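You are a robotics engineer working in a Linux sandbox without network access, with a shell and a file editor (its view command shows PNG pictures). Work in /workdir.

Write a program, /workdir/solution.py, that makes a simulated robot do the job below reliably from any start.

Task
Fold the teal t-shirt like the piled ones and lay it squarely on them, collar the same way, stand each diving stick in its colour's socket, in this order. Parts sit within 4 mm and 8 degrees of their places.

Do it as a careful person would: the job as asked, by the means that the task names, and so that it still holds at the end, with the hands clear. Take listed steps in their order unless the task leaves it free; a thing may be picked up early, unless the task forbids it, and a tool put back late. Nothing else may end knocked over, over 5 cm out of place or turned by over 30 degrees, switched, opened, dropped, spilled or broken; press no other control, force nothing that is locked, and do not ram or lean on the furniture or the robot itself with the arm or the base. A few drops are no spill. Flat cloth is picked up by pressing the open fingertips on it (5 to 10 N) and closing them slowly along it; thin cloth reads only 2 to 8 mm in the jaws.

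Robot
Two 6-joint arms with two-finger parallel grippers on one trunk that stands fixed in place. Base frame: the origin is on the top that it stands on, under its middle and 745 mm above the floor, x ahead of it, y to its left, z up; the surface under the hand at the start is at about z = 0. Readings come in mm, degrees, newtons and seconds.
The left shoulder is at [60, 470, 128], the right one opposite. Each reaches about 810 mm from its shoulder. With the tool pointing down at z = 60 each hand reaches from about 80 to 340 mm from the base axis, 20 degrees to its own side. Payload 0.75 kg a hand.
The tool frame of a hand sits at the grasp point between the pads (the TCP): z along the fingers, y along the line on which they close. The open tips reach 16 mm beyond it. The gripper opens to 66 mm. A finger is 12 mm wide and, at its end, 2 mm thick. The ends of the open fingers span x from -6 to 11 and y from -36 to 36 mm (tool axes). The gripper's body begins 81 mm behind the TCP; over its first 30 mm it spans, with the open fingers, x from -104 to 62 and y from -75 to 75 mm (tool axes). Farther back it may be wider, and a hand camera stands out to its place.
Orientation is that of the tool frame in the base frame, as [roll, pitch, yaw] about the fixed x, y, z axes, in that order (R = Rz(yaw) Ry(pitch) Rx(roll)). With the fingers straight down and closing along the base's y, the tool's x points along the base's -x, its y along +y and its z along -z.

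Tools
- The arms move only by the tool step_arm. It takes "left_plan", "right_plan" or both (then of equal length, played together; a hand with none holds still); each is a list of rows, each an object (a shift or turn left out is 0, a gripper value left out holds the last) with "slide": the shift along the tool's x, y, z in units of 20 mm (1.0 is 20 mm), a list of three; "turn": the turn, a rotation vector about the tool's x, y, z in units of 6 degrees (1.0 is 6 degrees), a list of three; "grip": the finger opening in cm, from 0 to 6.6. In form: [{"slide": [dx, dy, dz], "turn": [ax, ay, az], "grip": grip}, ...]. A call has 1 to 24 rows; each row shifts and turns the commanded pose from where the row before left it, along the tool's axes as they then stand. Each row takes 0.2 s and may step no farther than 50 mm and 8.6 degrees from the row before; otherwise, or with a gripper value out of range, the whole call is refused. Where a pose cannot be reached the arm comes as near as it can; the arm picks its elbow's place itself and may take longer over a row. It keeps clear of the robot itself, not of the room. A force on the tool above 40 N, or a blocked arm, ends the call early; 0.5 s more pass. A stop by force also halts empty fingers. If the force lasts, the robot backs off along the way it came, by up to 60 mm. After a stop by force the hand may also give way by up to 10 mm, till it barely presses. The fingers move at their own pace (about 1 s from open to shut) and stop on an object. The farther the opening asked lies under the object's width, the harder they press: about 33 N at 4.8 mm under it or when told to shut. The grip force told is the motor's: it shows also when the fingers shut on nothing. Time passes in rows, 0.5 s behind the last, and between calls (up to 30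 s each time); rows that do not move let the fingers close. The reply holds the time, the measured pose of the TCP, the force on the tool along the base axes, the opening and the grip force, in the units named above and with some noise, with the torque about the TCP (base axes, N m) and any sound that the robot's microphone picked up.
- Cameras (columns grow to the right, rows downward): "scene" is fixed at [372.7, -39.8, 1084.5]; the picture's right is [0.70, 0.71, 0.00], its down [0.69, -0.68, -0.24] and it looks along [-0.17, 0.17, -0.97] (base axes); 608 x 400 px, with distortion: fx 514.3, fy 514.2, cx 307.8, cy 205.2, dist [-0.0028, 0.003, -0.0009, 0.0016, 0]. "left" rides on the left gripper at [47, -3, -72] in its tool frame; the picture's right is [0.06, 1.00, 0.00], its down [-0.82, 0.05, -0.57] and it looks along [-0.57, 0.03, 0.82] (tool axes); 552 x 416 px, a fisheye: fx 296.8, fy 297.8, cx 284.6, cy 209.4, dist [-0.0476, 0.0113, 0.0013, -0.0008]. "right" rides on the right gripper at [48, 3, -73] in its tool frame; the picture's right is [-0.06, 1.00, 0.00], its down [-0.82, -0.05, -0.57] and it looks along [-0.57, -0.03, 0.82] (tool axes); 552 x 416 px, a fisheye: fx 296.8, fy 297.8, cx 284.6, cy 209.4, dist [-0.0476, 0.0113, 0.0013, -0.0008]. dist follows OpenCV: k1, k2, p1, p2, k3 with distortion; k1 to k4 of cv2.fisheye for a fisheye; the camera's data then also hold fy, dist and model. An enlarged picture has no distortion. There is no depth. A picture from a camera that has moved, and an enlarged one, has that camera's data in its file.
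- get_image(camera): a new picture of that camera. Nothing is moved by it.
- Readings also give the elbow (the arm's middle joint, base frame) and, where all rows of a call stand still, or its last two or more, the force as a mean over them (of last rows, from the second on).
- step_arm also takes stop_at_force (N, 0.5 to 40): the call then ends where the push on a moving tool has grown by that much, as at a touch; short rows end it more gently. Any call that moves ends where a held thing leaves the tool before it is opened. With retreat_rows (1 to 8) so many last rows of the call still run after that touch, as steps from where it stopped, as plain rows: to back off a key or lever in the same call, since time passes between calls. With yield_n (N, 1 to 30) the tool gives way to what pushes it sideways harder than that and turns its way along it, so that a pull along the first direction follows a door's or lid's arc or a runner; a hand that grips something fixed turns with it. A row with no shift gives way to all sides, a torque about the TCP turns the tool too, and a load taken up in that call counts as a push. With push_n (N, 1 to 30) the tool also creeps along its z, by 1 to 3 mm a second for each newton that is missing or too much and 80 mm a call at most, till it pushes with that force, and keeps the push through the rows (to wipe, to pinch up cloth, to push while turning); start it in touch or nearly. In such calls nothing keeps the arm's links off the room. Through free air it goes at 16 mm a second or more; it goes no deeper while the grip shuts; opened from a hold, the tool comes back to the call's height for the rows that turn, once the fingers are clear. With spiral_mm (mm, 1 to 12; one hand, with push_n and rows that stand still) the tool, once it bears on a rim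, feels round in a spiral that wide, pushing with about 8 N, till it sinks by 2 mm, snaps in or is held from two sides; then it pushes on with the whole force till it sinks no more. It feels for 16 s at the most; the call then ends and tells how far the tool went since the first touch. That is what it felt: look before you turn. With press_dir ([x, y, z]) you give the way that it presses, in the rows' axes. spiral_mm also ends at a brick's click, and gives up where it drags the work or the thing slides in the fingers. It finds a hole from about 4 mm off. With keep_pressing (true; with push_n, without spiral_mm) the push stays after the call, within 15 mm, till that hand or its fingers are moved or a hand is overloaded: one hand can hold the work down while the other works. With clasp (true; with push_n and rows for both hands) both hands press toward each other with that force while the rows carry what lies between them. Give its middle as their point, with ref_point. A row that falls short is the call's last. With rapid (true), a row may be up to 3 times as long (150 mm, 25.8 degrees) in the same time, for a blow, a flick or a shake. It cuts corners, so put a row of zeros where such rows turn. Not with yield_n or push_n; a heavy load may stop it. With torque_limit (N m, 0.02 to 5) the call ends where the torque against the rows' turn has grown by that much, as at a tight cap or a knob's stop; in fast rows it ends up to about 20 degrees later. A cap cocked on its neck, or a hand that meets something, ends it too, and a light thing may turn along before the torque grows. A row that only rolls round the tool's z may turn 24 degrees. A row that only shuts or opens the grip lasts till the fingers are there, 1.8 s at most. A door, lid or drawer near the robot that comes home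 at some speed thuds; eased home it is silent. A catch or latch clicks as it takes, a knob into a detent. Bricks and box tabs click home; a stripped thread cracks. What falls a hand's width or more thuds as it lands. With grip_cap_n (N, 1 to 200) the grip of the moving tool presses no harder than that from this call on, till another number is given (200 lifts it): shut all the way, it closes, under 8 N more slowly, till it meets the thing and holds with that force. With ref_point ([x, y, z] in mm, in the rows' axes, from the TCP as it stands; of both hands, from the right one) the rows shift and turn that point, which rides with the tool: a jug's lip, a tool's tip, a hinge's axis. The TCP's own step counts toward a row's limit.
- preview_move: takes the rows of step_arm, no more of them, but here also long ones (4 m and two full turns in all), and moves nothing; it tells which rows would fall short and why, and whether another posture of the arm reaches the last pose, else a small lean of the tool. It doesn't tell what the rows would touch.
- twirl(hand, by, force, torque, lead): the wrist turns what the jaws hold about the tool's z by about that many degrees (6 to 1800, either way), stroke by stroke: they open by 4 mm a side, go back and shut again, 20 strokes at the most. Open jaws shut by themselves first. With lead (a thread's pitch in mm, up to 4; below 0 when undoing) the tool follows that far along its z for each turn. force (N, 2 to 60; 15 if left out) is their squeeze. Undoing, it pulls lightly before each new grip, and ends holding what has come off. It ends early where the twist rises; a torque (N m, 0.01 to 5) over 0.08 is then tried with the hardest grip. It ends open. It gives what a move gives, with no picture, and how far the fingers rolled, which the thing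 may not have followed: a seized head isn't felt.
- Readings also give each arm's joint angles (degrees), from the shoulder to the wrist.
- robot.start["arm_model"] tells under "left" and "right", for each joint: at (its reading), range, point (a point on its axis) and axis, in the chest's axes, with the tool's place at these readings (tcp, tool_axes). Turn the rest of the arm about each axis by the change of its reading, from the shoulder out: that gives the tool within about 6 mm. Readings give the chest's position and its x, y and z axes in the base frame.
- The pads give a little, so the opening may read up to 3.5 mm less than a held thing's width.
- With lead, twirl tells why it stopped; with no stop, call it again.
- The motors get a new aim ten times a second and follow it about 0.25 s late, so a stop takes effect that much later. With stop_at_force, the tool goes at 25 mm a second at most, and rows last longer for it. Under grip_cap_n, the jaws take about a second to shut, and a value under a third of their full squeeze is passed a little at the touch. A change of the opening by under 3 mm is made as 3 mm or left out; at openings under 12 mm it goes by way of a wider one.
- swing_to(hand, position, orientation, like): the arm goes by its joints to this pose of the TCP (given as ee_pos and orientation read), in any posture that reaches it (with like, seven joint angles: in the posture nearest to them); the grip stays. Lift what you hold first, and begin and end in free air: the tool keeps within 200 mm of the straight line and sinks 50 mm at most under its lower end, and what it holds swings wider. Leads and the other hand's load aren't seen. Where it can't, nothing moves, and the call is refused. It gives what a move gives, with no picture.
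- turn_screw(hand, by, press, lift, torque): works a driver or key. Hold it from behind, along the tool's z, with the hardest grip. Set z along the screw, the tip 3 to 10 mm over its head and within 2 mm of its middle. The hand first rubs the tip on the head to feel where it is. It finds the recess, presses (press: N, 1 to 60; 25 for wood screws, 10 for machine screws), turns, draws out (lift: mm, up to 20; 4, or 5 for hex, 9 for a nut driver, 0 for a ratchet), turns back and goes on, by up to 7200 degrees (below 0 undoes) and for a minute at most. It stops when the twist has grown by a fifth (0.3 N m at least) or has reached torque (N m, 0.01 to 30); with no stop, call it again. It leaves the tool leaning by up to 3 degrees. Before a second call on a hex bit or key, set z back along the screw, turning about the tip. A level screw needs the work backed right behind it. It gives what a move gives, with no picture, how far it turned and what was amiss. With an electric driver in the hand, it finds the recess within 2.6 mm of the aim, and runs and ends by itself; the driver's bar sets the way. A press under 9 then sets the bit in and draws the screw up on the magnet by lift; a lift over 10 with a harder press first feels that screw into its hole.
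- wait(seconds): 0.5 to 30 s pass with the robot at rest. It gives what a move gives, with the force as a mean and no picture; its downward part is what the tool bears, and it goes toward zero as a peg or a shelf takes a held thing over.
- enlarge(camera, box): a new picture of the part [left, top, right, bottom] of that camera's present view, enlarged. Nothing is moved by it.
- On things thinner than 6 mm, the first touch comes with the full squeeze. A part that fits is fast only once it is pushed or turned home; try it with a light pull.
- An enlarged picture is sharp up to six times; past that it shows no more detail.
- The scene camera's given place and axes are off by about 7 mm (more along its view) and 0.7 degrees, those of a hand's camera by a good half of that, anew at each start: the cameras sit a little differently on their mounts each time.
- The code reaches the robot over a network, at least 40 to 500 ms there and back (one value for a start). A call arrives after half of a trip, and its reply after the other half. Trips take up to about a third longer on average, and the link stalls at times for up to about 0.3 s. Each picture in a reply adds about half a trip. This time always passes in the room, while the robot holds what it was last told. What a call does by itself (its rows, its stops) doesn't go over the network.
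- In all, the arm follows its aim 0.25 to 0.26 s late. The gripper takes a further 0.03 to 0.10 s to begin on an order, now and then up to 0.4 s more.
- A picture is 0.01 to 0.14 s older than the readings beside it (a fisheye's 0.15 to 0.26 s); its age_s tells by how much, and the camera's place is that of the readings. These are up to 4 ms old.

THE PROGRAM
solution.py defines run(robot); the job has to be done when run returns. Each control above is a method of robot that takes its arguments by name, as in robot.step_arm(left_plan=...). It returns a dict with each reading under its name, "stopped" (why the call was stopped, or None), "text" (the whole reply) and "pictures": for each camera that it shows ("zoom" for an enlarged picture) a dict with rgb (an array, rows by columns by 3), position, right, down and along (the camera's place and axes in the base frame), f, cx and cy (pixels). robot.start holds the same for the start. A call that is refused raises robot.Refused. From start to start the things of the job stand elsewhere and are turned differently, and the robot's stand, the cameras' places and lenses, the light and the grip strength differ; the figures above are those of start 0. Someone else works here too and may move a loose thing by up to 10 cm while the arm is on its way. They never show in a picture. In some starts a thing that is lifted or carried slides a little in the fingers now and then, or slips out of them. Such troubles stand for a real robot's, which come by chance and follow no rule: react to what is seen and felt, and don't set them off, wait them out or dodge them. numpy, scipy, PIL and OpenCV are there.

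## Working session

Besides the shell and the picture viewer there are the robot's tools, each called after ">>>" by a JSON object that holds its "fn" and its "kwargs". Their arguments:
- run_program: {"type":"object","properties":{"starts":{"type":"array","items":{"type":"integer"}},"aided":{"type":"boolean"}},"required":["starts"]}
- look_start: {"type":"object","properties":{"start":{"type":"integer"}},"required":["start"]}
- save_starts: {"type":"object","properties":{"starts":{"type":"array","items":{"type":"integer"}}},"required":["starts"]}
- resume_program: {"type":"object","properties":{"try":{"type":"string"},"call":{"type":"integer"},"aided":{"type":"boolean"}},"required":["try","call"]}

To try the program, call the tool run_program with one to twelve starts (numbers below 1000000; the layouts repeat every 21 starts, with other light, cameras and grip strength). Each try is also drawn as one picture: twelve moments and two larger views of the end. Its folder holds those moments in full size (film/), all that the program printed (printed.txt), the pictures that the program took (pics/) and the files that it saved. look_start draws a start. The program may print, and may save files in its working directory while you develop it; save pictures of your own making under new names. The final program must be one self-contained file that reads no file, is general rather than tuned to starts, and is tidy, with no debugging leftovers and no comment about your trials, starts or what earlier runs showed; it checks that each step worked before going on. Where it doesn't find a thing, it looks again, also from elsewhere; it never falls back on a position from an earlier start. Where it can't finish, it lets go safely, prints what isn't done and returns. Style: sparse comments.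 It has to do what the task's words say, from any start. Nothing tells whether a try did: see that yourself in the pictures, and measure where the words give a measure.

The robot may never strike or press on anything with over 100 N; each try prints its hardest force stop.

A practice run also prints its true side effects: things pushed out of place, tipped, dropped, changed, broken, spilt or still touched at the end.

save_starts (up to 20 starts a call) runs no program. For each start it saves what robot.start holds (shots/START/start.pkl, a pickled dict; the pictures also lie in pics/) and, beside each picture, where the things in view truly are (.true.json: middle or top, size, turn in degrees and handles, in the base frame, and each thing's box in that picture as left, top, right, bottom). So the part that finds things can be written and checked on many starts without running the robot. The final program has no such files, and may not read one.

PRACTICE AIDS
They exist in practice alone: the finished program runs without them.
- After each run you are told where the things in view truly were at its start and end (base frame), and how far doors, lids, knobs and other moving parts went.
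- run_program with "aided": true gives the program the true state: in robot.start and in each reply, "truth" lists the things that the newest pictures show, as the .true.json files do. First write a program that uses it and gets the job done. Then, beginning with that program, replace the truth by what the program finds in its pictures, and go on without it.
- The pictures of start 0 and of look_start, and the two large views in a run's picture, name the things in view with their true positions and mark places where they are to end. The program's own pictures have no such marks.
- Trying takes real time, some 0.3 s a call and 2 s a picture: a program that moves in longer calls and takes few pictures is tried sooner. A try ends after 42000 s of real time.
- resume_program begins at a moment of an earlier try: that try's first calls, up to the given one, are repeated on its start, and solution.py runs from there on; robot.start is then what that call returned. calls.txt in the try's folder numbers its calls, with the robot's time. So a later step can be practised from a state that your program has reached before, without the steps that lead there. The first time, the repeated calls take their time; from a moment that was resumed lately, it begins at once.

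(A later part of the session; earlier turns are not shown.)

>>> {"fn": "run_program", "kwargs": {"starts": [189,191,192,194,198,199,201,202,204,205,206,208], "aided": true}}

```text
start 189: the program ran to its end; ended at 850 s after 502 calls; force stops 0; side effects: none; picture: runs/023_start189/film.png
truly, at the start (base frame, mm): teal t-shirt middle [369.0, -128.0, 26.0], its own corners (two of the hem, then the upper outer ends) [[351.0, -121.0, 1.0], [385.0, -179.0, 1.0], [407.0, -215.0, 5.0], [302.0, -55.0, 1.0]], the middle of its top edge [370.0, -243.0, 1.0], 24% lying open; red diving stick middle [469.0, 410.0, 8.0], turned -30.0 degrees; yellow diving stick middle [521.0, 219.0, 8.0], turned 127.0 degrees; green diving stick middle [369.0, 235.0, 8.0], turned -38.0 degrees; blue diving stick middle [520.0, 443.0, 8.0], turned 0.0 degrees; pink diving stick middle [411.0, 403.0, 8.0], turned 88.0 degrees; purple diving stick middle [445.0, 158.0, 8.0], turned 153.0 degrees; diving stick stand middle [295.0, 435.0, 18.0], turned -180.0 degrees; folded white t-shirt middle [172.0, 189.0, 31.0], turned 79.0 degrees; folded orange t-shirt middle [175.0, 201.0, 10.0], turned 76.0 degrees
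truly, at the end (base frame, mm): teal t-shirt middle [175.0, 171.0, 55.0], its own corners (two of the hem, then the upper outer ends) [[75.0, 109.0, 51.0], [89.0, 228.0, 47.0], [144.0, 203.0, 62.0], [121.0, 117.0, 61.0]], the middle of its top edge [58.0, 196.0, 43.0], 26% lying open; red diving stick middle [345.0, 459.0, 66.0], turned 110.0 degrees; yellow diving stick middle [296.0, 460.0, 66.0], turned -99.0 degrees; green diving stick middle [246.0, 460.0, 66.0], turned -90.0 degrees; blue diving stick middle [344.0, 409.0, 66.0], turned 79.0 degrees; pink diving stick middle [296.0, 409.0, 66.0], turned -130.0 degrees; purple diving stick middle [244.0, 409.0, 66.0], turned 39.0 degrees; diving stick stand middle [295.0, 435.0, 18.0], turned -180.0 degrees

start 191: the program ran to its end; ended at 1079 s after 666 calls; force stops 0; side effects: none; picture: runs/023_start191/film.png
truly, at the start (base frame, mm): teal t-shirt middle [340.0, -396.0, 26.0], its own corners (two of the hem, then the upper outer ends) [[322.0, -392.0, 1.0], [364.0, -444.0, 1.0], [392.0, -476.0, 5.0], [264.0, -334.0, 1.0]], the middle of its top edge [359.0, -510.0, 1.0], 24% lying open; red diving stick middle [468.0, 210.0, 8.0], turned -30.0 degrees; yellow diving stick middle [519.0, 25.0, 8.0], turned 142.0 degrees; green diving stick middle [407.0, 59.0, 8.0], turned -17.0 degrees; blue diving stick middle [512.0, 196.0, 8.0], turned 12.0 degrees; pink diving stick middle [411.0, 208.0, 8.0], turned 30.0 degrees; purple diving stick middle [469.0, 35.0, 8.0], turned 173.0 degrees; diving stick stand middle [295.0, 235.0, 18.0], turned -180.0 degrees; folded white t-shirt middle [228.0, -49.0, 31.0], turned 76.0 degrees; folded orange t-shirt middle [232.0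, -40.0, 10.0], turned 74.0 degrees
truly, at the end (base frame, mm): teal t-shirt middle [288.0, -197.0, 18.0], its own corners (two of the hem, then the upper outer ends) [[104.0, -234.0, 2.0], [246.0, -58.0, 47.0], [515.0, -88.0, 2.0], [254.0, -456.0, 7.0]], the middle of its top edge [302.0, -204.0, 2.0], 62% lying open; red diving stick middle [345.0, 259.0, 66.0], turned -144.0 degrees; yellow diving stick middle [295.0, 259.0, 66.0], turned -130.0 degrees; green diving stick middle [244.0, 261.0, 66.0], turned 34.0 degrees; blue diving stick middle [344.0, 210.0, 66.0], turned -100.0 degrees; pink diving stick middle [294.0, 209.0, 66.0], turned -160.0 degrees; purple diving stick middle [244.0, 210.0, 66.0], turned 10.0 degrees
Not done (t-shirt): the t-shirt could not be spread out

start 192: the program ran to its end; ended at 1171 s after 685 calls; force stops 0; side effects: none; picture: runs/023_start192/film.png
truly, at the start (base frame, mm): teal t-shirt middle [328.0, -341.0, 26.0], its own corners (two of the hem, then the upper outer ends) [[309.0, -339.0, 1.0], [357.0, -386.0, 1.0], [387.0, -415.0, 5.0], [245.0, -287.0, 1.0]], the middle of its top edge [358.0, -452.0, 1.0], 24% lying open; red diving stick middle [411.0, 279.0, 8.0], turned -27.0 degrees; yellow diving stick middle [471.0, 65.0, 8.0], turned 140.0 degrees; green diving stick middle [375.0, 121.0, 8.0], turned -15.0 degrees; blue diving stick middle [468.0, 268.0, 8.0], turned 17.0 degrees; pink diving stick middle [369.0, 260.0, 8.0], turned 32.0 degrees; purple diving stick middle [383.0, -14.0, 8.0], turned -175.0 degrees; diving stick stand middle [245.0, 285.0, 18.0], turned -180.0 degrees; folded white t-shirt middle [212.0, 83.0, 31.0], turned 94.0 degrees; folded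 orange t-shirt middle [210.0, 89.0, 10.0], turned 92.0 degrees
truly, at the end (base frame, mm): teal t-shirt middle [266.0, -110.0, 17.0], its own corners (two of the hem, then the upper outer ends) [[88.0, -254.0, 4.0], [176.0, -24.0, 1.0], [433.0, 79.0, 1.0], [334.0, -307.0, 1.0]], the middle of its top edge [312.0, -94.0, 1.0], 58% lying open; red diving stick middle [295.0, 309.0, 66.0], turned -155.0 degrees; yellow diving stick middle [246.0, 308.0, 66.0], turned -139.0 degrees; green diving stick middle [194.0, 309.0, 66.0], turned 40.0 degrees; blue diving stick middle [296.0, 260.0, 66.0], turned 137.0 degrees; pink diving stick middle [246.0, 259.0, 66.0], turned -160.0 degrees; purple diving stick middle [396.0, -11.0, 8.0], turned -5.0 degrees; diving stick stand middle [245.0, 284.0, 18.0], turned -180.0 degrees
Not done (t-shirt): the t-shirt could not be spread out
Not done (diving sticks): not standing in their sockets: the purple stick

start 194: the program ran to its end; ended at 1115 s after 615 calls; force stops 0; side effects: none; picture: runs/023_start194/film.png
truly, at the start (base frame, mm): teal t-shirt middle [271.0, -158.0, 26.0], its own corners (two of the hem, then the upper outer ends) [[252.0, -157.0, 1.0], [302.0, -201.0, 1.0], [335.0, -229.0, 5.0], [185.0, -109.0, 1.0]], the middle of its top edge [308.0, -267.0, 1.0], 24% lying open; red diving stick middle [460.0, 346.0, 8.0], turned -33.0 degrees; yellow diving stick middle [510.0, 197.0, 8.0], turned 117.0 degrees; green diving stick middle [400.0, 123.0, 8.0], turned 3.0 degrees; blue diving stick middle [518.0, 356.0, 8.0], turned 1.0 degrees; pink diving stick middle [411.0, 352.0, 8.0], turned 26.0 degrees; purple diving stick middle [470.0, 210.0, 8.0], turned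 162.0 degrees; folded white t-shirt middle [214.0, 91.0, 31.0], turned 113.0 degrees; folded orange t-shirt middle [212.0, 100.0, 10.0], turned 111.0 degrees; diving stick stand middle [295.0, 385.0, 18.0], turned -180.0 degrees
truly, at the end (base frame, mm): teal t-shirt middle [375.0, -205.0, 14.0], its own corners (two of the hem, then the upper outer ends) [[368.0, -203.0, 2.0], [518.0, 32.0, 14.0], [322.0, -210.0, 1.0], [177.0, -302.0, 5.0]], the middle of its top edge [357.0, -363.0, 8.0], 36% lying open; red diving stick middle [346.0, 411.0, 66.0], turned -120.0 degrees; yellow diving stick middle [296.0, 410.0, 66.0], turned -101.0 degrees; green diving stick middle [246.0, 410.0, 66.0], turned -98.0 degrees; blue diving stick middle [346.0, 361.0, 66.0], turned 70.0 degrees; pink diving stick middle [297.0, 360.0, 66.0], turned -130.0 degrees; purple diving stick middle [245.0, 361.0, 66.0], turned 36.0 degrees; diving stick stand middle [296.0, 385.0, 18.0], turned -180.0 degrees
Not done (t-shirt): the t-shirt could not be spread out

start 198: the program ran to its end; ended at 1090 s after 662 calls; force stops 0; side effects: none; picture: runs/023_start198/film.png
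truly, at the start (base frame, mm): teal t-shirt middle [336.0, -294.0, 26.0], its own corners (two of the hem, then the upper outer ends) [[318.0, -291.0, 1.0], [361.0, -342.0, 1.0], [388.0, -374.0, 5.0], [259.0, -233.0, 1.0]], the middle of its top edge [356.0, -408.0, 1.0], 24% lying open; red diving stick middle [460.0, 200.0, 8.0], turned -34.0 degrees; yellow diving stick middle [527.0, 49.0, 8.0], turned 117.0 degrees; green diving stick middle [425.0, 51.0, 8.0], turned -8.0 degrees; blue diving stick middle [528.0, 219.0, 8.0], turned 10.0 degrees; pink diving stick middle [416.0, 249.0, 8.0], turned 54.0 degrees; purple diving stick middle [483.0, 38.0, 8.0], turned 161.0 degrees; folded white t-shirt middle [217.0, -27.0, 31.0], turned 82.0 degrees; folded orange t-shirt middle [220.0, -13.0, 10.0], turned 79.0 degrees; diving stick stand middle [295.0, 235.0, 18.0], turned -180.0 degrees
truly, at the end (base frame, mm): teal t-shirt middle [345.0, -204.0, 12.0], its own corners (two of the hem, then the upper outer ends) [[268.0, -445.0, 5.0], [137.0, -233.0, 15.0], [435.0, -179.0, 8.0], [249.0, -145.0, 35.0]], the middle of its top edge [492.0, -82.0, 2.0], 46% lying open; red diving stick middle [345.0, 261.0, 66.0], turned -140.0 degrees; yellow diving stick middle [296.0, 260.0, 66.0], turned -149.0 degrees; green diving stick middle [246.0, 261.0, 66.0], turned -98.0 degrees; blue diving stick middle [344.0, 210.0, 66.0], turned -89.0 degrees; pink diving stick middle [294.0, 210.0, 66.0], turned -159.0 degrees; purple diving stick middle [244.0, 210.0, 66.0], turned 11.0 degrees
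Not done (t-shirt): the t-shirt could not be spread out

start 199: the program ran to its end; ended at 943 s after 579 calls; force stops 0; side effects: none; picture: runs/023_start199/film.png
truly, at the start (base frame, mm): teal t-shirt middle [312.0, -397.0, 26.0], its own corners (two of the hem, then the upper outer ends) [[293.0, -394.0, 1.0], [338.0, -443.0, 1.0], [368.0, -473.0, 5.0], [231.0, -339.0, 1.0]], the middle of its top edge [337.0, -509.0, 1.0], 24% lying open; red diving stick middle [468.0, 210.0, 8.0], turned -30.0 degrees; yellow diving stick middle [517.0, 15.0, 8.0], turned 115.0 degrees; green diving stick middle [421.0, 27.0, 8.0], turned -13.0 degrees; blue diving stick middle [516.0, 198.0, 8.0], turned 2.0 degrees; pink diving stick middle [414.0, 202.0, 8.0], turned 52.0 degrees; purple diving stick middle [470.0, 60.0, 8.0], turned 162.0 degrees; folded white t-shirt middle [240.0, -64.0, 31.0], turned 115.0 degrees; folded orange t-shirt middle [237.0, -54.0, 10.0], turned 113.0 degrees; diving stick stand middle [295.0, 235.0, 18.0], turned -180.0 degrees
truly, at the end (base frame, mm): teal t-shirt middle [304.0, -186.0, 16.0], its own corners (two of the hem, then the upper outer ends) [[83.0, -253.0, 8.0], [234.0, -438.0, 8.0], [317.0, -128.0, 31.0], [244.0, 4.0, 43.0]], the middle of its top edge [480.0, -63.0, 2.0], 65% lying open; red diving stick middle [346.0, 259.0, 66.0], turned -141.0 degrees; yellow diving stick middle [297.0, 259.0, 66.0], turned -140.0 degrees; green diving stick middle [246.0, 259.0, 66.0], turned 79.0 degrees; blue diving stick middle [346.0, 210.0, 66.0], turned -90.0 degrees; pink diving stick middle [296.0, 208.0, 66.0], turned -119.0 degrees; purple diving stick middle [246.0, 210.0, 66.0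], turned 18.0 degrees
Not done (t-shirt): the t-shirt could not be spread out

start 201: the program ran to its end; ended at 892 s after 498 calls; force stops 0; side effects: none; picture: runs/023_start201/film.png
truly, at the start (base frame, mm): teal t-shirt middle [291.0, -342.0, 26.0], its own corners (two of the hem, then the upper outer ends) [[273.0, -337.0, 1.0], [311.0, -392.0, 1.0], [335.0, -426.0, 5.0], [219.0, -274.0, 1.0]], the middle of its top edge [300.0, -457.0, 1.0], 24% lying open; red diving stick middle [468.0, 210.0, 8.0], turned -30.0 degrees; yellow diving stick middle [526.0, 53.0, 8.0], turned 124.0 degrees; green diving stick middle [397.0, 31.0, 8.0], turned 4.0 degrees; blue diving stick middle [517.0, 226.0, 8.0], turned 7.0 degrees; pink diving stick middle [416.0, 226.0, 8.0], turned 46.0 degrees; purple diving stick middle [468.0, -7.0, 8.0], turned 161.0 degrees; folded white t-shirt middle [207.0, -74.0, 31.0], turned 109.0 degrees; diving stick stand middle [295.0, 235.0, 18.0], turned -180.0 degrees; folded orange t-shirt middle [204.0, -69.0, 10.0], turned 107.0 degrees
truly, at the end (base frame, mm): teal t-shirt middle [385.0, -258.0, 4.0], its own corners (two of the hem, then the upper outer ends) [[136.0, -180.0, 31.0], [216.0, -467.0, 9.0], [568.0, -442.0, 11.0], [473.0, -97.0, 1.0]], the middle of its top edge [575.0, -191.0, 2.0], 91% lying open; red diving stick middle [346.0, 259.0, 66.0], turned -140.0 degrees; yellow diving stick middle [296.0, 258.0, 66.0], turned -140.0 degrees; green diving stick middle [246.0, 259.0, 66.0], turned 50.0 degrees; blue diving stick middle [346.0, 209.0, 66.0], turned -90.0 degrees; pink diving stick middle [295.0, 209.0, 66.0], turned -162.0 degrees; purple diving stick middle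 [245.0, 209.0, 66.0], turned 9.0 degrees
Not done (t-shirt): the t-shirt could not be spread out

start 202: the program ran to its end; ended at 1058 s after 589 calls; force stops 0; side effects: none; picture: runs/023_start202/film.png
truly, at the start (base frame, mm): teal t-shirt middle [355.0, -227.0, 26.0], its own corners (two of the hem, then the upper outer ends) [[337.0, -235.0, 1.0], [402.0, -253.0, 1.0], [442.0, -263.0, 5.0], [256.0, -221.0, 1.0]], the middle of its top edge [435.0, -310.0, 1.0], 24% lying open; red diving stick middle [374.0, 196.0, 8.0], turned -30.0 degrees; yellow diving stick middle [514.0, 112.0, 8.0], turned 129.0 degrees; green diving stick middle [421.0, 124.0, 8.0], turned -19.0 degrees; blue diving stick middle [510.0, 274.0, 8.0], turned 10.0 degrees; pink diving stick middle [436.0, 312.0, 8.0], turned 35.0 degrees; purple diving stick middle [470.0, 160.0, 8.0], turned 162.0 degrees; folded white t-shirt middle [191.0, 134.0, 31.0], turned 81.0 degrees; folded orange t-shirt middle [194.0, 147.0, 10.0], turned 79.0 degrees; diving stick stand middle [295.0, 335.0, 18.0], turned -180.0 degrees
truly, at the end (base frame, mm): teal t-shirt middle [172.0, 139.0, 57.0], its own corners (two of the hem, then the upper outer ends) [[99.0, 121.0, 50.0], [124.0, 214.0, 53.0], [139.0, 199.0, 58.0], [136.0, 164.0, 48.0]], the middle of its top edge [61.0, 175.0, 43.0], 28% lying open; red diving stick middle [345.0, 359.0, 66.0], turned -129.0 degrees; yellow diving stick middle [295.0, 359.0, 66.0], turned -130.0 degrees; green diving stick middle [245.0, 362.0, 66.0], turned -100.0 degrees; blue diving stick middle [345.0, 310.0, 66.0], turned -89.0 degrees; pink diving stick middle [295.0, 310.0, 66.0], turned -150.0 degrees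; purple diving stick middle [244.0, 312.0, 66.0], turned 9.0 degrees; diving stick stand middle [294.0, 336.0, 18.0], turned 179.0 degrees

start 204: the program ran to its end; ended at 1090 s after 577 calls; force stops 0; side effects: none; picture: runs/023_start204/film.png
truly, at the start (base frame, mm): teal t-shirt middle [348.0, -292.0, 26.0], its own corners (two of the hem, then the upper outer ends) [[329.0, -293.0, 1.0], [381.0, -334.0, 1.0], [414.0, -360.0, 5.0], [260.0, -248.0, 1.0]], the middle of its top edge [389.0, -400.0, 1.0], 24% lying open; red diving stick middle [457.0, 303.0, 8.0], turned -29.0 degrees; yellow diving stick middle [512.0, 154.0, 8.0], turned 131.0 degrees; green diving stick middle [424.0, 141.0, 8.0], turned -19.0 degrees; blue diving stick middle [514.0, 327.0, 8.0], turned 19.0 degrees; pink diving stick middle [406.0, 320.0, 8.0], turned 33.0 degrees; purple diving stick middle [473.0, 137.0, 8.0], turned 170.0 degrees; diving stick stand middle [295.0, 335.0, 18.0], turned -180.0 degrees; folded white t-shirt middle [258.0, 126.0, 31.0], turned 96.0 degrees; folded orange t-shirt middle [256.0, 131.0, 10.0], turned 94.0 degrees
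truly, at the end (base frame, mm): teal t-shirt middle [247.0, 130.0, 58.0], its own corners (two of the hem, then the upper outer ends) [[200.0, 54.0, 43.0], [187.0, 154.0, 43.0], [170.0, 127.0, 44.0], [166.0, 118.0, 51.0]], the middle of its top edge [117.0, 136.0, 44.0], 29% lying open; red diving stick middle [457.0, 303.0, 8.0], turned -29.0 degrees; yellow diving stick middle [512.0, 154.0, 8.0], turned 131.0 degrees; green diving stick middle [424.0, 141.0, 8.0], turned -19.0 degrees; blue diving stick middle [514.0, 327.0, 8.0], turned 19.0 degrees; pink diving stick middle [406.0, 320.0, 8.0], turned 33.0 degrees; purple diving stick middle [473.0, 137.0, 8.0], turned 170.0 degrees; diving stick stand middle [295.0, 335.0, 18.0], turned -180.0 degrees

start 205: the program ran to its end; ended at 1442 s after 773 calls; force stops 0; side effects: none; picture: runs/023_start205/film.png
truly, at the start (base frame, mm): teal t-shirt middle [336.0, -407.0, 26.0], its own corners (two of the hem, then the upper outer ends) [[317.0, -409.0, 1.0], [374.0, -444.0, 1.0], [411.0, -466.0, 5.0], [243.0, -373.0, 1.0]], the middle of its top edge [391.0, -508.0, 1.0], 24% lying open; red diving stick middle [459.0, 224.0, 8.0], turned -34.0 degrees; yellow diving stick middle [521.0, 7.0, 8.0], turned 111.0 degrees; green diving stick middle [431.0, 51.0, 8.0], turned -11.0 degrees; blue diving stick middle [516.0, 214.0, 8.0], turned 26.0 degrees; pink diving stick middle [408.0, 262.0, 8.0], turned 40.0 degrees; purple diving stick middle [469.0, 77.0, 8.0], turned 166.0 degrees; diving stick stand middle [295.0, 235.0, 18.0], turned -180.0 degrees; folded white t-shirt middle [227.0, 11.0, 31.0], turned 73.0 degrees; folded orange t-shirt middle [232.0, 18.0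, 10.0], turned 71.0 degrees
truly, at the end (base frame, mm): teal t-shirt middle [349.0, -331.0, 18.0], its own corners (two of the hem, then the upper outer ends) [[305.0, -497.0, 6.0], [351.0, -500.0, 23.0], [457.0, -243.0, 9.0], [403.0, -411.0, 18.0]], the middle of its top edge [405.0, -156.0, 36.0], 34% lying open; red diving stick middle [349.0, 261.0, 66.0], turned -141.0 degrees; yellow diving stick middle [271.0, 240.0, 14.0], turned -167.0 degrees; green diving stick middle [254.0, 264.0, 66.0], turned -91.0 degrees; blue diving stick middle [347.0, 211.0, 66.0], turned -91.0 degrees; pink diving stick middle [296.0, 213.0, 66.0], turned -169.0 degrees; purple diving stick middle [246.0, 216.0, 66.0], turned 6.0 degrees
Not done (t-shirt): the t-shirt could not be spread out
Not done (diving sticks): not standing in their sockets: the yellow stick

start 206: the program ran to its end; ended at 1221 s after 581 calls; force stops 0; side effects: none; picture: runs/023_start206/film.png
truly, at the start (base frame, mm): teal t-shirt middle [298.0, -63.0, 26.0], its own corners (two of the hem, then the upper outer ends) [[280.0, -67.0, 1.0], [339.0, -98.0, 1.0], [377.0, -117.0, 5.0], [203.0, -36.0, 1.0]], the middle of its top edge [360.0, -161.0, 1.0], 24% lying open; red diving stick middle [419.0, 460.0, 8.0], turned -30.0 degrees; yellow diving stick middle [469.0, 306.0, 8.0], turned 138.0 degrees; green diving stick middle [318.0, 198.0, 8.0], turned -23.0 degrees; blue diving stick middle [467.0, 455.0, 8.0], turned 3.0 degrees; pink diving stick middle [377.0, 456.0, 8.0], turned 90.0 degrees; purple diving stick middle [313.0, 336.0, 8.0], turned 144.0 degrees; diving stick stand middle [245.0, 485.0, 18.0], turned -180.0 degrees
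truly, at the end (base frame, mm): teal t-shirt middle [280.0, -110.0, 4.0], its own corners (two of the hem, then the upper outer ends) [[530.0, -4.0, 13.0], [468.0, -300.0, 4.0], [114.0, -312.0, 3.0], [277.0, -37.0, 1.0]], the middle of its top edge [89.0, -57.0, 2.0], 90% lying open; red diving stick middle [294.0, 509.0, 66.0], turned -109.0 degrees; yellow diving stick middle [245.0, 509.0, 66.0], turned -99.0 degrees; green diving stick middle [196.0, 509.0, 66.0], turned -79.0 degrees; blue diving stick middle [295.0, 459.0, 66.0], turned 111.0 degrees; pink diving stick middle [244.0, 460.0, 66.0], turned -89.0 degrees; purple diving stick middle [196.0, 460.0, 66.0], turned 81.0 degrees; diving stick stand middle [245.0, 485.0, 18.0], turned -180.0 degrees
Not done (t-shirt): the t-shirt could not be spread out

start 208: the program ran to its end; ended at 1116 s after 634 calls; force stops 0; side effects: none; picture: runs/023_start208/film.png
truly, at the start (base frame, mm): teal t-shirt middle [348.0, -272.0, 26.0], its own corners (two of the hem, then the upper outer ends) [[330.0, -269.0, 1.0], [373.0, -320.0, 1.0], [401.0, -351.0, 5.0], [270.0, -212.0, 1.0]], the middle of its top edge [369.0, -385.0, 1.0], 24% lying open; red diving stick middle [463.0, 300.0, 8.0], turned -32.0 degrees; yellow diving stick middle [521.0, 150.0, 8.0], turned 89.0 degrees; green diving stick middle [414.0, 105.0, 8.0], turned -2.0 degrees; blue diving stick middle [510.0, 305.0, 8.0], turned -3.0 degrees; pink diving stick middle [412.0, 299.0, 8.0], turned 107.0 degrees; purple diving stick middle [472.0, 90.0, 8.0], turned 169.0 degrees; folded white t-shirt middle [220.0, 27.0, 31.0], turned 109.0 degrees; folded orange t-shirt middle [218.0, 32.0, 10.0],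 turned 106.0 degrees; diving stick stand middle [295.0, 335.0, 18.0], turned -180.0 degrees
truly, at the end (base frame, mm): teal t-shirt middle [207.0, 27.0, 55.0], its own corners (two of the hem, then the upper outer ends) [[126.0, -32.0, 50.0], [161.0, 130.0, 24.0], [151.0, 156.0, 1.0], [171.0, 26.0, 48.0]], the middle of its top edge [81.0, -2.0, 44.0], 31% lying open; red diving stick middle [344.0, 360.0, 66.0], turned -129.0 degrees; yellow diving stick middle [295.0, 361.0, 66.0], turned -120.0 degrees; green diving stick middle [244.0, 360.0, 66.0], turned 40.0 degrees; blue diving stick middle [345.0, 309.0, 66.0], turned 80.0 degrees; pink diving stick middle [295.0, 309.0, 66.0], turned -129.0 degrees; purple diving stick middle [244.0, 311.0, 66.0], turned 50.0 degrees; diving stick stand middle [295.0, 335.0, 18.0], turned -180.0 degrees
```

```bash
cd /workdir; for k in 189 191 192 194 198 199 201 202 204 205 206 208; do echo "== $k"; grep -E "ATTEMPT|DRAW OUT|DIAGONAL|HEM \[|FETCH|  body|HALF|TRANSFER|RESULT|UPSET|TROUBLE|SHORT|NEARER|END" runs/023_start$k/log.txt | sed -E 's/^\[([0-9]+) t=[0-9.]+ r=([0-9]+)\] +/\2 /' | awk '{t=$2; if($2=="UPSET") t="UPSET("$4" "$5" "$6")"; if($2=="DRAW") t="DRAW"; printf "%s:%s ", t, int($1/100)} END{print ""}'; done
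```

```text
== 189
ATTEMPT:2 DRAW:2 DIAGONAL:5 HEM:9 body:15 HALF:23 TRANSFER:28 RESULT:37 TRANSFER:37 RESULT:46 ATTEMPT:46 DRAW:46 DRAW:51 DIAGONAL:55 HEM:59 body:65 HALF:74 TRANSFER:79 RESULT:89 END:95 
== 191
ATTEMPT:1 DRAW:1 DIAGONAL:5 FETCH:9 HEM:11 body:17 NEARER:28 NEARER:30 HALF:32 TRANSFER:37 RESULT:50 TRANSFER:50 UPSET(folded shirt is):50 ATTEMPT:51 DRAW:51 DIAGONAL:55 DRAW:60 DIAGONAL:64 FETCH:69 DRAW:71 DIAGONAL:76 FETCH:80 FETCH:84 FETCH:86 DRAW:88 DIAGONAL:92 FETCH:96 FETCH:99 FETCH:101 DRAW:103 DIAGONAL:107 DRAW:112 DIAGONAL:116 TROUBLE:120 END:126 
== 192
ATTEMPT:1 DRAW:1 DIAGONAL:5 DRAW:9 DIAGONAL:13 HEM:18 UPSET(shirt slipped out):24 DRAW:25 DIAGONAL:30 HEM:35 body:41 DRAW:41 DIAGONAL:45 DRAW:49 DIAGONAL:54 DRAW:59 DIAGONAL:63 DRAW:68 DIAGONAL:71 HEM:76 SHORT:79 UPSET(shirt slipped out):80 DRAW:81 DIAGONAL:86 DRAW:91 DIAGONAL:95 DRAW:99 DIAGONAL:103 DRAW:107 DIAGONAL:111 DRAW:116 DIAGONAL:120 TROUBLE:123 SHORT:128 TROUBLE:130 END:130 
== 194
ATTEMPT:2 DRAW:2 DIAGONAL:5 HEM:9 body:15 SHORT:21 UPSET(shirt slipped out):21 HALF:28 TRANSFER:34 RESULT:45 TRANSFER:45 RESULT:53 ATTEMPT:54 DRAW:54 DIAGONAL:59 HEM:64 body:69 DRAW:69 DIAGONAL:72 HEM:78 body:85 DRAW:85 DIAGONAL:88 HEM:93 HEM:99 HEM:105 DRAW:110 DIAGONAL:114 TROUBLE:119 END:125 
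== 198
ATTEMPT:2 DRAW:2 DIAGONAL:6 FETCH:10 HEM:12 body:18 NEARER:27 HALF:30 NEARER:36 TRANSFER:39 RESULT:46 TRANSFER:47 UPSET(folded shirt is):47 ATTEMPT:47 DRAW:47 DIAGONAL:52 FETCH:58 DRAW:60 DIAGONAL:64 HEM:69 DRAW:76 DIAGONAL:79 HEM:85 SHORT:87 UPSET(shirt slipped out):88 DRAW:88 DIAGONAL:92 DRAW:98 DIAGONAL:102 FETCH:107 FETCH:109 FETCH:112 DRAW:115 DIAGONAL:118 TROUBLE:122 END:128 
== 199
ATTEMPT:1 DRAW:1 DIAGONAL:5 DRAW:12 DIAGONAL:17 UPSET(shirt has been):17 DRAW:17 DIAGONAL:21 FETCH:27 FETCH:29 DRAW:32 DIAGONAL:38 DRAW:43 DIAGONAL:48 FETCH:53 HEM:56 body:65 DRAW:65 DIAGONAL:69 FETCH:74 FETCH:76 FETCH:79 DRAW:83 DIAGONAL:86 FETCH:91 FETCH:93 TROUBLE:95 END:105 
== 201
ATTEMPT:2 DRAW:2 DIAGONAL:6 FETCH:11 HEM:14 UPSET(cloth lies out):14 HEM:15 UPSET(cloth lies out):15 HEM:15 UPSET(cloth lies out):15 DRAW:15 DIAGONAL:19 UPSET(shirt has been):20 DRAW:20 DIAGONAL:24 UPSET(shirt has been):24 DRAW:24 DIAGONAL:29 UPSET(shirt has been):30 DRAW:30 DIAGONAL:35 FETCH:41 FETCH:44 HEM:47 body:54 DRAW:54 DIAGONAL:58 FETCH:63 FETCH:66 HEM:69 TROUBLE:78 END:85 
== 202
ATTEMPT:2 DRAW:2 DIAGONAL:6 HEM:10 body:16 HALF:26 TRANSFER:33 RESULT:42 TRANSFER:42 RESULT:50 ATTEMPT:51 DRAW:51 DIAGONAL:56 DRAW:61 DIAGONAL:65 DRAW:70 DIAGONAL:74 DRAW:79 DIAGONAL:84 HEM:91 body:96 HALF:106 TRANSFER:110 RESULT:119 END:126 
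== 204
ATTEMPT:2 DRAW:2 DIAGONAL:5 HEM:10 body:15 HALF:24 TRANSFER:30 RESULT:40 TRANSFER:40 RESULT:48 ATTEMPT:49 DRAW:49 DIAGONAL:53 HEM:57 body:64 DRAW:64 DIAGONAL:67 HEM:71 HEM:77 HEM:84 DRAW:90 DIAGONAL:94 HEM:99 DRAW:105 DIAGONAL:109 HEM:114 body:120 HALF:126 TRANSFER:129 RESULT:134 END:135 
== 205
ATTEMPT:2 DRAW:2 DIAGONAL:6 HEM:10 body:16 NEARER:26 HALF:28 TRANSFER:35 RESULT:44 TRANSFER:44 RESULT:54 ATTEMPT:54 DRAW:54 DIAGONAL:59 HEM:64 DRAW:70 DIAGONAL:75 DRAW:79 DIAGONAL:86 HEM:91 HEM:95 HEM:102 DRAW:108 DIAGONAL:112 UPSET(shirt has been):112 DRAW:112 DIAGONAL:116 UPSET(shirt has been):116 TROUBLE:117 TROUBLE:134 END:134 
== 206
ATTEMPT:2 DRAW:2 DIAGONAL:6 DRAW:11 DIAGONAL:15 UPSET(shirt has been):15 DRAW:16 DIAGONAL:20 UPSET(shirt has been):21 DRAW:21 DIAGONAL:27 HEM:32 DRAW:38 DIAGONAL:42 DRAW:47 DIAGONAL:52 DRAW:57 DIAGONAL:61 DRAW:66 DIAGONAL:70 DRAW:76 DIAGONAL:80 DRAW:85 DIAGONAL:89 DRAW:94 DIAGONAL:97 DRAW:102 DIAGONAL:106 HEM:112 TROUBLE:118 END:126 
== 208
ATTEMPT:1 DRAW:1 DIAGONAL:5 HEM:9 body:15 HALF:24 TRANSFER:30 RESULT:38 TRANSFER:39 RESULT:47 ATTEMPT:47 DRAW:47 DIAGONAL:52 HEM:57 body:62 DRAW:62 DIAGONAL:65 DRAW:69 DIAGONAL:74 DRAW:78 DIAGONAL:83 DRAW:89 DIAGONAL:92 HEM:98 body:103 HALF:113 TRANSFER:117 RESULT:124 END:130 
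```

```bash
cd /workdir/dev; cat seq.py; grep -h -E "DRAW OUT|  body|DIAGONAL" ../runs/023_start{189,194,204,208}/log.txt | sed -E 's/^\[([0-9]+) t=[0-9.]+ r=([0-9]+)\] +/\1 /' | cut -c1-150 | head -64
```

```text
"""seq.py OUT RUN W N from_tag starts.. : per start one row with the N shirt surveys from the one just before the first from_tag on"""
import sys,re; sys.path.insert(0,'/workdir/dev')
from sv import *
out,run,W,N,tag=sys.argv[1:6]; ims=[]; R=int(os.environ.get('R',290))
for k in sys.argv[6:]:
    d=f'/workdir/runs/{run}_start{k}'; L=open(d+'/log.txt').read().split('\n'); fs=[]; on=False
    for i,l in enumerate(L):
        if '] survey' in l and '] pile' not in L[i+1]:
            f=f'{d}/s{int(l[1:].split()[0]):03d}.pkl'; fs=fs+[f] if on else [f]
        if re.search(tag,l): on=True
    fs=fs[:int(N)] if on else []
    ims+=[draw(f,R=R) for f in fs]+[np.zeros((2*R,2*R,3),np.uint8)]*(int(N)-len(fs))
cv2.imwrite(out,tile(ims,int(N),int(W)))
47 DRAW OUT right [406.9, -259.7] -77.7 lead None collar 3.5004954 [0, 0]
59 DIAGONAL [408.4, -96.7] [341.0, -541.7] 406.7
100 body [99.0, -150.3] 0.6 reach [142.2] (np.float64(181.2494603488134), np.float64(67.26628969969454)) face up False
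208 DRAW OUT left [92.3, 279.5] 132.5 lead [74.7, 263.2] collar 3.0456603 [0, 0]
223 DRAW OUT right [314.0, 66.6] 103.1 lead [313.9, -24.8] collar 3.0601153 [0, 0]
235 DIAGONAL [404.8, -115.3] [395.2, -560.3] 397.5
279 body [105.2, -158.4] 1.8 reach [137.2] (np.float64(173.04079990489265), np.float64(64.70112638887042)) face up False
41 DRAW OUT right [355.4, -276.0] -59.6 lead None collar 3.5841043 [0, 0]
55 DIAGONAL [412.3, -108.1] [341.5, -552.3] 409.9
100 body [173.6, -247.9] 20.3 reach [99.2] (np.float64(79.02166527059899), np.float64(69.97640985348062)) face up False
233 DRAW OUT right [97.2, 68.4] -172.3 lead [96.6, 50.8] collar 3.5763016 [1, 0]
249 DIAGONAL [401.8, -117.9] [370.3, -531.1] 378.8
292 body [176.4, -248.1] 21.7 reach [103.3] (np.float64(78.55976351298489), np.float64(77.41601816098762)) face up True
292 DRAW OUT right [583.3, -135.3] 12.4 lead [592.1, -135.0] collar 3.4976258 [0, 0]
304 DIAGONAL [394.1, -110.0] [334.0, -534.0] 383.5
349 body [180.0, -250.6] 20.9 reach [95.9] (np.float64(75.35032240734529), np.float64(67.14380912922957)) face up True
349 DRAW OUT right [589.3, -146.8] 9.5 lead [597.5, -144.1] collar 3.2376933 [0, 0]
361 DIAGONAL [406.6, -108.5] [386.9, -530.0] 383.0
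454 DRAW OUT right [220.0, -413.3] -121.4 lead None collar 3.9222195 [1, 0]
466 DIAGONAL [399.5, -118.0] [389.0, -546.0] 394.2
45 DRAW OUT right [429.1, -402.3] -54.9 lead None collar 3.5738263 [0, 0]
57 DIAGONAL [401.5, -114.2] [356.6, -564.9] 410.5
98 body [118.2, -171.0] -1.4 reach [107.4] (np.float64(157.75050444664976), np.float64(27.183405245522636)) face up False
214 DRAW OUT right [130.3, 141.0] 173.1 lead [126.4, 134.8] collar 3.2904837 [2, 2]
228 DIAGONAL [411.7, -122.0] [407.0, -525.7] 369.4
273 body [104.6, -166.2] 3.5 reach [98.8] (np.float64(165.91417729901866), np.float64(68.68042361989751)) face up True
273 DRAW OUT right [527.3, -195.9] -8.7 lead [534.7, -189.2] collar 3.8117452 [0, 0]
285 DIAGONAL [392.6, -119.3] [373.9, -533.4] 374.5
373 DRAW OUT right [109.2, -11.5] 144.8 lead None collar 3.8407571 [0, 0]
387 DIAGONAL [400.6, -104.2] [420.8, -545.2] 390.4
429 DRAW OUT right [74.9, -109.3] 169.5 lead [62.2, -117.9] collar 3.3377507 [0, 0]
442 DIAGONAL [403.3, -118.0] [326.8, -544.5] 398.9
483 body [96.2, -168.5] -4.5 reach [107.0] (np.float64(161.38043617055155), np.float64(24.14938838996011)) face up False
45 DRAW OUT right [410.1, -401.3] -66.6 lead None collar 3.3766606 [0, 0]
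57 DIAGONAL [393.5, -152.0] [338.1, -588.0] 401.4
98 body [159.9, -306.3] 24.2 reach [28.8] (np.float64(23.390262008929994), np.float64(59.134467075695625)) face up False
215 DRAW OUT right [100.6, 39.9] 168.3 lead [99.4, 27.3] collar 2.7371716 [0, 0]
229 DIAGONAL [378.9, -162.1] [338.9, -579.7] 387.1
270 body [168.0, -315.6] 25.5 reach [22.0] (np.float64(13.098373242560456), np.float64(55.777796461956655)) face up True
270 DRAW OUT right [570.0, -181.4] 11.9 lead [575.3, -175.4] collar 2.7976956 [0, 0]
282 DIAGONAL [388.7, -146.7] [359.5, -569.5] 382.4
299 DRAW OUT right [517.8, -73.3] 31.8 lead [503.7, -65.9] collar 3.3811696 [0, 0]
311 DIAGONAL [360.3, -140.0] [335.8, -559.4] 384.0
328 DRAW OUT right [277.0, -434.0] -99.8 lead [297.5, -423.0] collar 3.1503253 [0, 0]
340 DIAGONAL [396.4, -157.5] [372.9, -535.7] 335.2
359 DRAW OUT right [307.7, -429.8] -82.9 lead [297.5, -423.0] collar 3.350982 [0, 0]
371 DIAGONAL [388.9, -159.8] [297.7, -576.8] 387.1
412 body [147.6, -301.2] 22.4 reach [31.6] (np.float64(30.002887154789278), np.float64(58.422894175149736)) face up False
```

```bash
cd /workdir/dev; grep -h -E "DRAW OUT|  body|DIAGONAL|TRUE \[\[|HEM \[" ../runs/023_start194/log.txt | sed -E 's/^\[([0-9]+) t=[0-9.]+ r=([0-9]+)\] +/\1 /' | cut -c1-125 | sed -n '1,8p;13,30p'; R=300 python seq.py /tmp/o.png 023 320 6 'ATTEMPT 1' 189 194 204 208
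```

```text
41 TRUE [[252, -157, 1], [302, -201, 1], [335, -229, 5], [185, -109, 1]] [308.0, -267.0, 1.0] {'top_z': 73.0, 'lies_open': 0.
41 DRAW OUT right [355.4, -276.0] -59.6 lead None collar 3.5841043 [0, 0]
55 TRUE [[326, -550, 3], [332, -486, 2], [356, -251, 1], [415, -341, 2]] [421.0, -141.0, 2.0] {'top_z': 41.0, 'lies_open': 0.
55 DIAGONAL [412.3, -108.1] [341.5, -552.3] 409.9
75 TRUE [[363, -372, 5], [166, -174, 2], [339, 119, 25], [319, -83, 1]] [517.0, 39.0, 2.0] {'top_z': 51.0, 'lies_open': 0.61}
75 HEM [162.7, -172.0] [375.7, -373.4] 293.2 half 135.6
100 TRUE [[233, -398, 2], [115, -128, 2], [457, 16, 1], [559, -353, 13]] [559.0, -100.0, 2.0] {'top_z': 24.0, 'lies_open': 0.
100 body [173.6, -247.9] 20.3 reach [99.2] (np.float64(79.02166527059899), np.float64(69.97640985348062)) face up False
233 DRAW OUT right [97.2, 68.4] -172.3 lead [96.6, 50.8] collar 3.5763016 [1, 0]
249 TRUE [[257, -518, 7], [355, -528, 12], [423, -308, 12], [412, -340, 11]] [399.0, -161.0, 2.0] {'top_z': 49.0, 'lies_open'
249 DIAGONAL [401.8, -117.9] [370.3, -531.1] 378.8
268 TRUE [[128, -213, 4], [359, -355, 6], [374, -24, 1], [294, 62, 42]] [479.0, 26.0, 2.0] {'top_z': 63.0, 'lies_open': 0.68}
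268 HEM [118.7, -205.7] [367.9, -361.4] 293.9 half 135.9
292 TRUE [[108, -142, 5], [221, -396, 10], [560, -336, 9], [444, 2, 1]] [558.0, -100.0, 2.0] {'top_z': 23.0, 'lies_open': 0.8
292 body [176.4, -248.1] 21.7 reach [103.3] (np.float64(78.55976351298489), np.float64(77.41601816098762)) face up True
292 DRAW OUT right [583.3, -135.3] 12.4 lead [592.1, -135.0] collar 3.4976258 [0, 0]
304 TRUE [[294, -449, 1], [317, -532, 8], [483, -281, 1], [374, -309, 1]] [404.0, -140.0, 1.0] {'top_z': 49.0, 'lies_open': 0
304 DIAGONAL [394.1, -110.0] [334.0, -534.0] 383.5
325 TRUE [[137, -202, 2], [365, -359, 10], [385, -14, 3], [303, 85, 50]] [517.0, 5.0, 4.0] {'top_z': 60.0, 'lies_open': 0.66}
325 HEM [130.6, -195.8] [383.2, -364.7] 303.9 half 139.0
349 TRUE [[112, -135, 7], [219, -398, 5], [560, -344, 5], [421, 57, 5]] [565.0, -111.0, 2.0] {'top_z': 38.0, 'lies_open': 0.9
349 body [180.0, -250.6] 20.9 reach [95.9] (np.float64(75.35032240734529), np.float64(67.14380912922957)) face up True
349 DRAW OUT right [589.3, -146.8] 9.5 lead [597.5, -144.1] collar 3.2376933 [0, 0]
361 TRUE [[376, -523, 2], [372, -530, 4], [415, -318, 38], [396, -356, 1]] [399.0, -131.0, 2.0] {'top_z': 43.0, 'lies_open': 
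361 DIAGONAL [406.6, -108.5] [386.9, -530.0] 383.0
381 TRUE [[148, -204, 2], [364, -367, 11], [414, -110, 1], [285, 68, 42]] [500.0, 50.0, 3.0] {'top_z': 64.0, 'lies_open': 0.7
```

View /tmp/o.png

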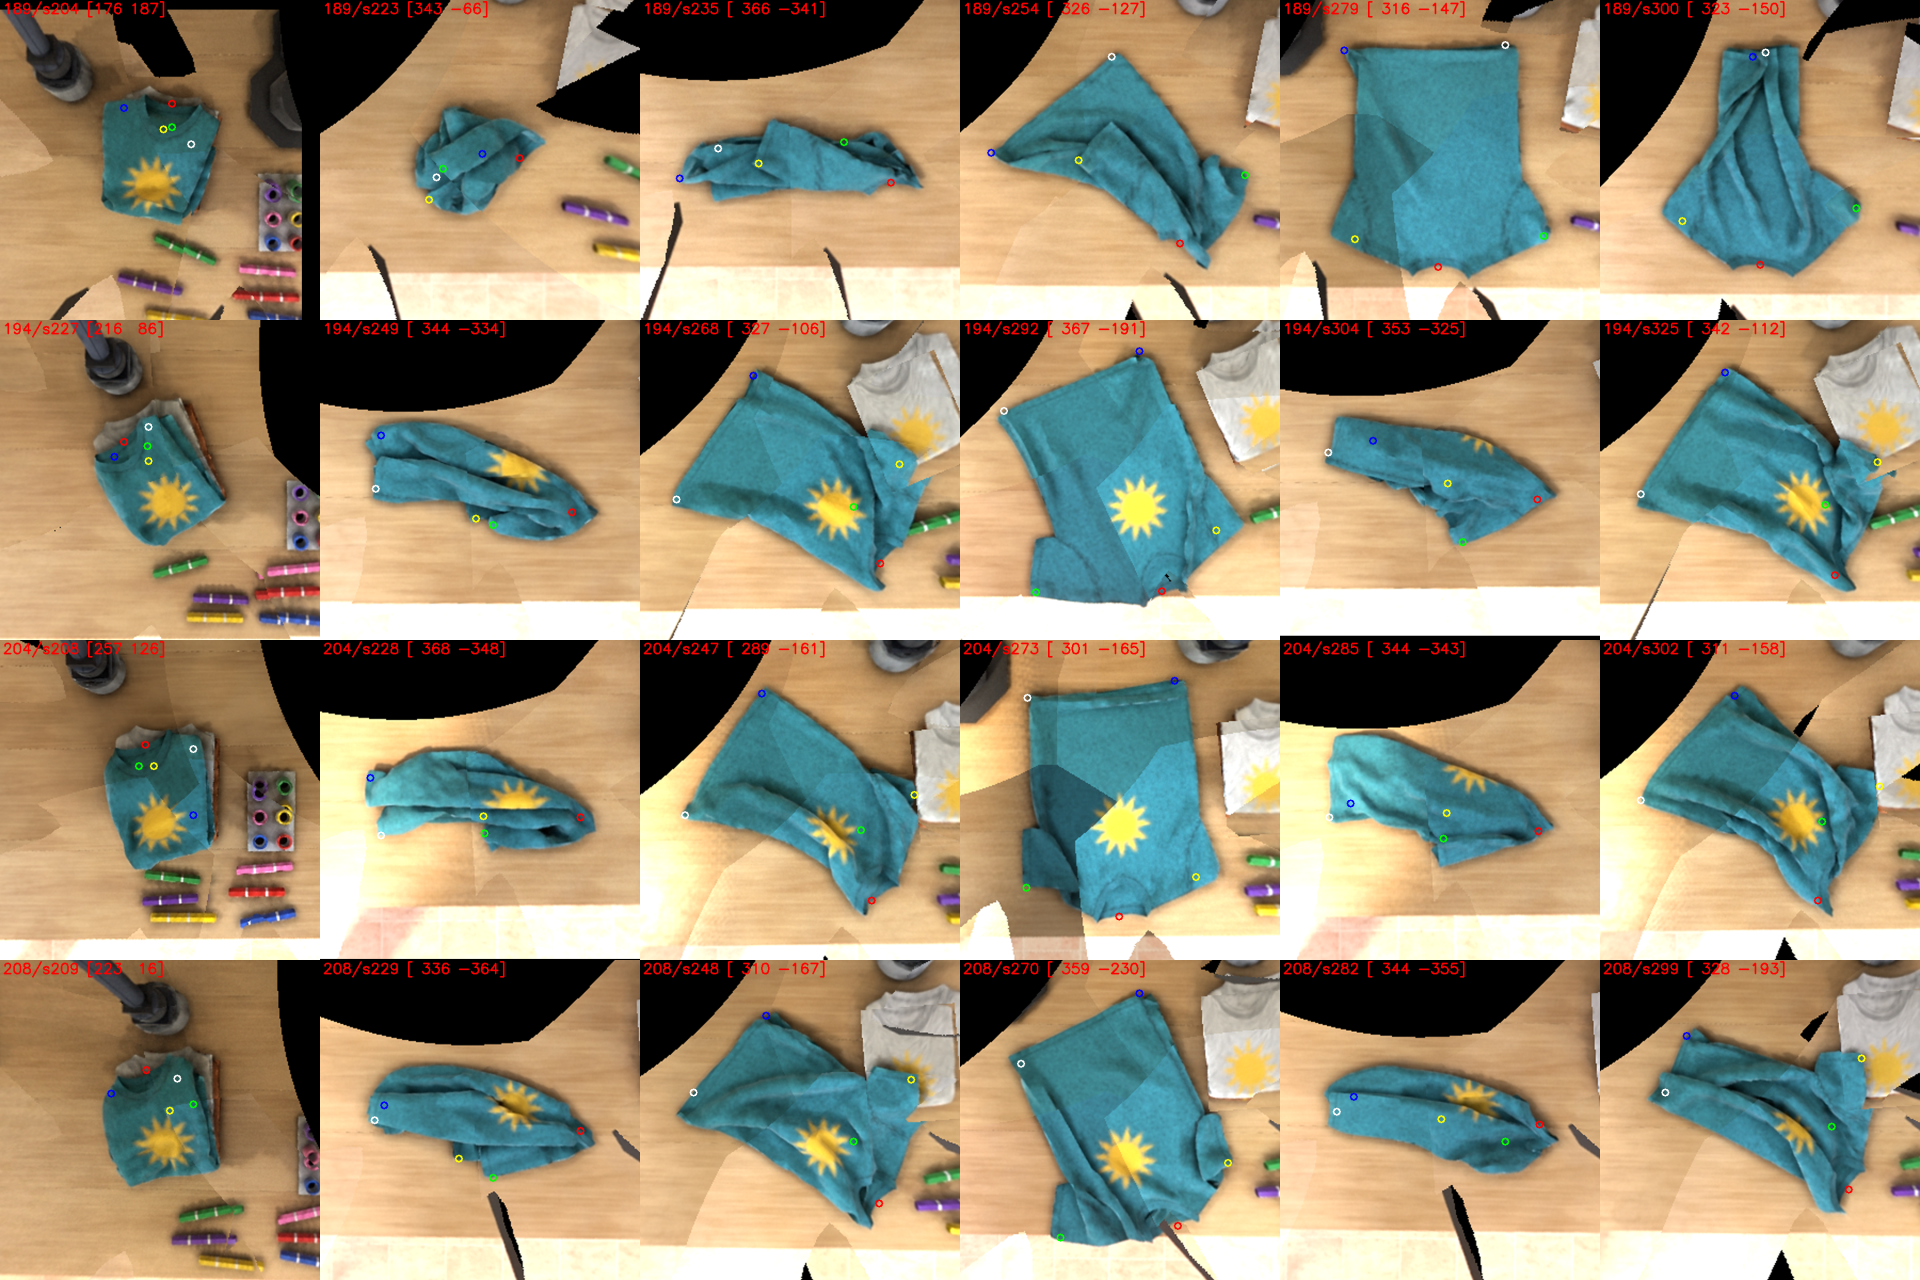

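```bash
cd /workdir/dev; R=300 python seq.py /tmp/o.png 023 275 7 'ATTEMPT 0' 192 199 201 206; for k in 192 199 201 206; do grep -h -E "DRAW OUT|DIAGONAL|HEM \[|FETCH|UPSET|hover|shut|carried" ../runs/023_start$k/log.txt | sed -E 's/^\[([0-9]+) t=[0-9.]+ r=([0-9]+)\] +/\1 /' | cut -c1-135 | grep -v "carried" | head -10; echo; done
```

```text
43 DRAW OUT right [389.3, -462.5] -61.4 lead None collar 3.6126654 [0, 0]
45 hover right [1.7, 63.8, 66.6] edge off 2.8 shift [2.0, -1.0]
47 shut r:[377, -444, 2] F[-2, -2, 10] w3.9 g17.2 
55 DIAGONAL [386.6, -142.7] [282.5, -561.0] 390.6
57 hover right [0.9, 63.6, -94.3] edge off -2.0 shift [-1.0, 3.0]
59 hover left [28.9, 50.6, -42.3] edge off -2.8 shift [-1.5, -2.5]
61 shut l:[374, -172, 4] F[2, -3, 8] w3.9 g9.6 
62 shut r:[278, -542, 1] F[0, -1, 12] w4.8 g10.3 
76 DRAW OUT right [434.1, 109.2] 50.1 lead [420.4, 94.4] collar 4.067385 [0, 4]
78 hover right [-1.6, 73.3, 9.8] edge off 4.3938 shift [1.7, 3.2]

43 DRAW OUT right [381.1, -513.6] -63.1 lead None collar 3.4171066 [0, 0]
45 hover right [1.2, 66.6, 56.9] edge off 2.8 shift [-1.3, 0.3]
47 shut r:[367, -492, 2] F[-5, 0, 12] w6.2 g5.5 
55 DIAGONAL [492.9, -68.7] [385.8, -468.0] 370.0
57 hover right [0.0, 67.3, -71.6] edge off 2.0 shift [-0.3, 0.9]
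59 hover left [32.7, 61.6, -56.2] edge off -18.7876 shift [6.2, -12.2]
61 shut l:[482, -110, 11] F[2, -3, 9] w3.1 g11.8 
62 shut r:[378, -451, 5] F[-1, -1, 7] w3.9 g9.3 
72 DRAW OUT right [470.7, -89.1] 40.1 lead [467.5, -106.6] collar 3.824428 [0, 0]
74 hover right [0.6, 87.7, 2.5] edge off 4.0 shift [1.7, 0.7]

45 DRAW OUT right [341.9, -472.1] -70.2 lead None collar 3.5440776 [0, 0]
47 hover right [0.2, 64.1, 74.2] edge off -2.8 shift [-2.7, 1.7]
49 shut r:[328, -449, 2] F[3, -1, 13] w4.0 g18.9 
57 DIAGONAL [440.7, -102.0] [338.4, -537.6] 409.5
59 hover right [-11.2, 66.2, -73.7] edge off 2.8 shift [-2.0, -3.0]
61 hover left [31.9, 54.5, -47.6] edge off -4.0 shift [-6.8, -4.2]
63 shut l:[427, -130, 10] F[-7, 7, 9] w3.0 g12.6 
64 shut r:[334, -523, 3] F[-1, 1, 10] w3.6 g9.6 
76 FETCH [70.0, -254.3] [78.0, 90.3] by [89.6, -231.6]
78 hover right [-0.6, 65.0, 31.8] edge off 2.8 shift [0.0, 0.0]

46 DRAW OUT right [395.5, -163.4] -46.1 lead None collar 3.3909473 [0, 0]
48 hover right [-0.7, 69.9, 92.1] edge off -2.0 shift [-4.3, -1.7]
50 shut r:[372, -146, 1] F[2, 0, 9] w3.8 g9.4 
58 DIAGONAL [399.8, -106.7] [303.4, -523.7] 386.9
60 hover right [-0.9, 60.1, -84.6] edge off 2.0 shift [-2.0, 2.0]
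62 hover left [22.1, 60.6, -40.1] edge off 2.0 shift [0.0, 0.0]
64 shut l:[388, -134, 2] F[4, -7, 9] w4.2 g8.4 
65 shut r:[299, -508, 3] F[-1, 1, 9] w4.5 g9.7 
79 DRAW OUT right [451.9, 90.0] 47.9 lead [434.8, 90.8] collar 3.8929255 [0, 1]
81 hover right [-4.1, 67.6, 10.7] edge off 4.0 shift [3.4, 1.6]
```

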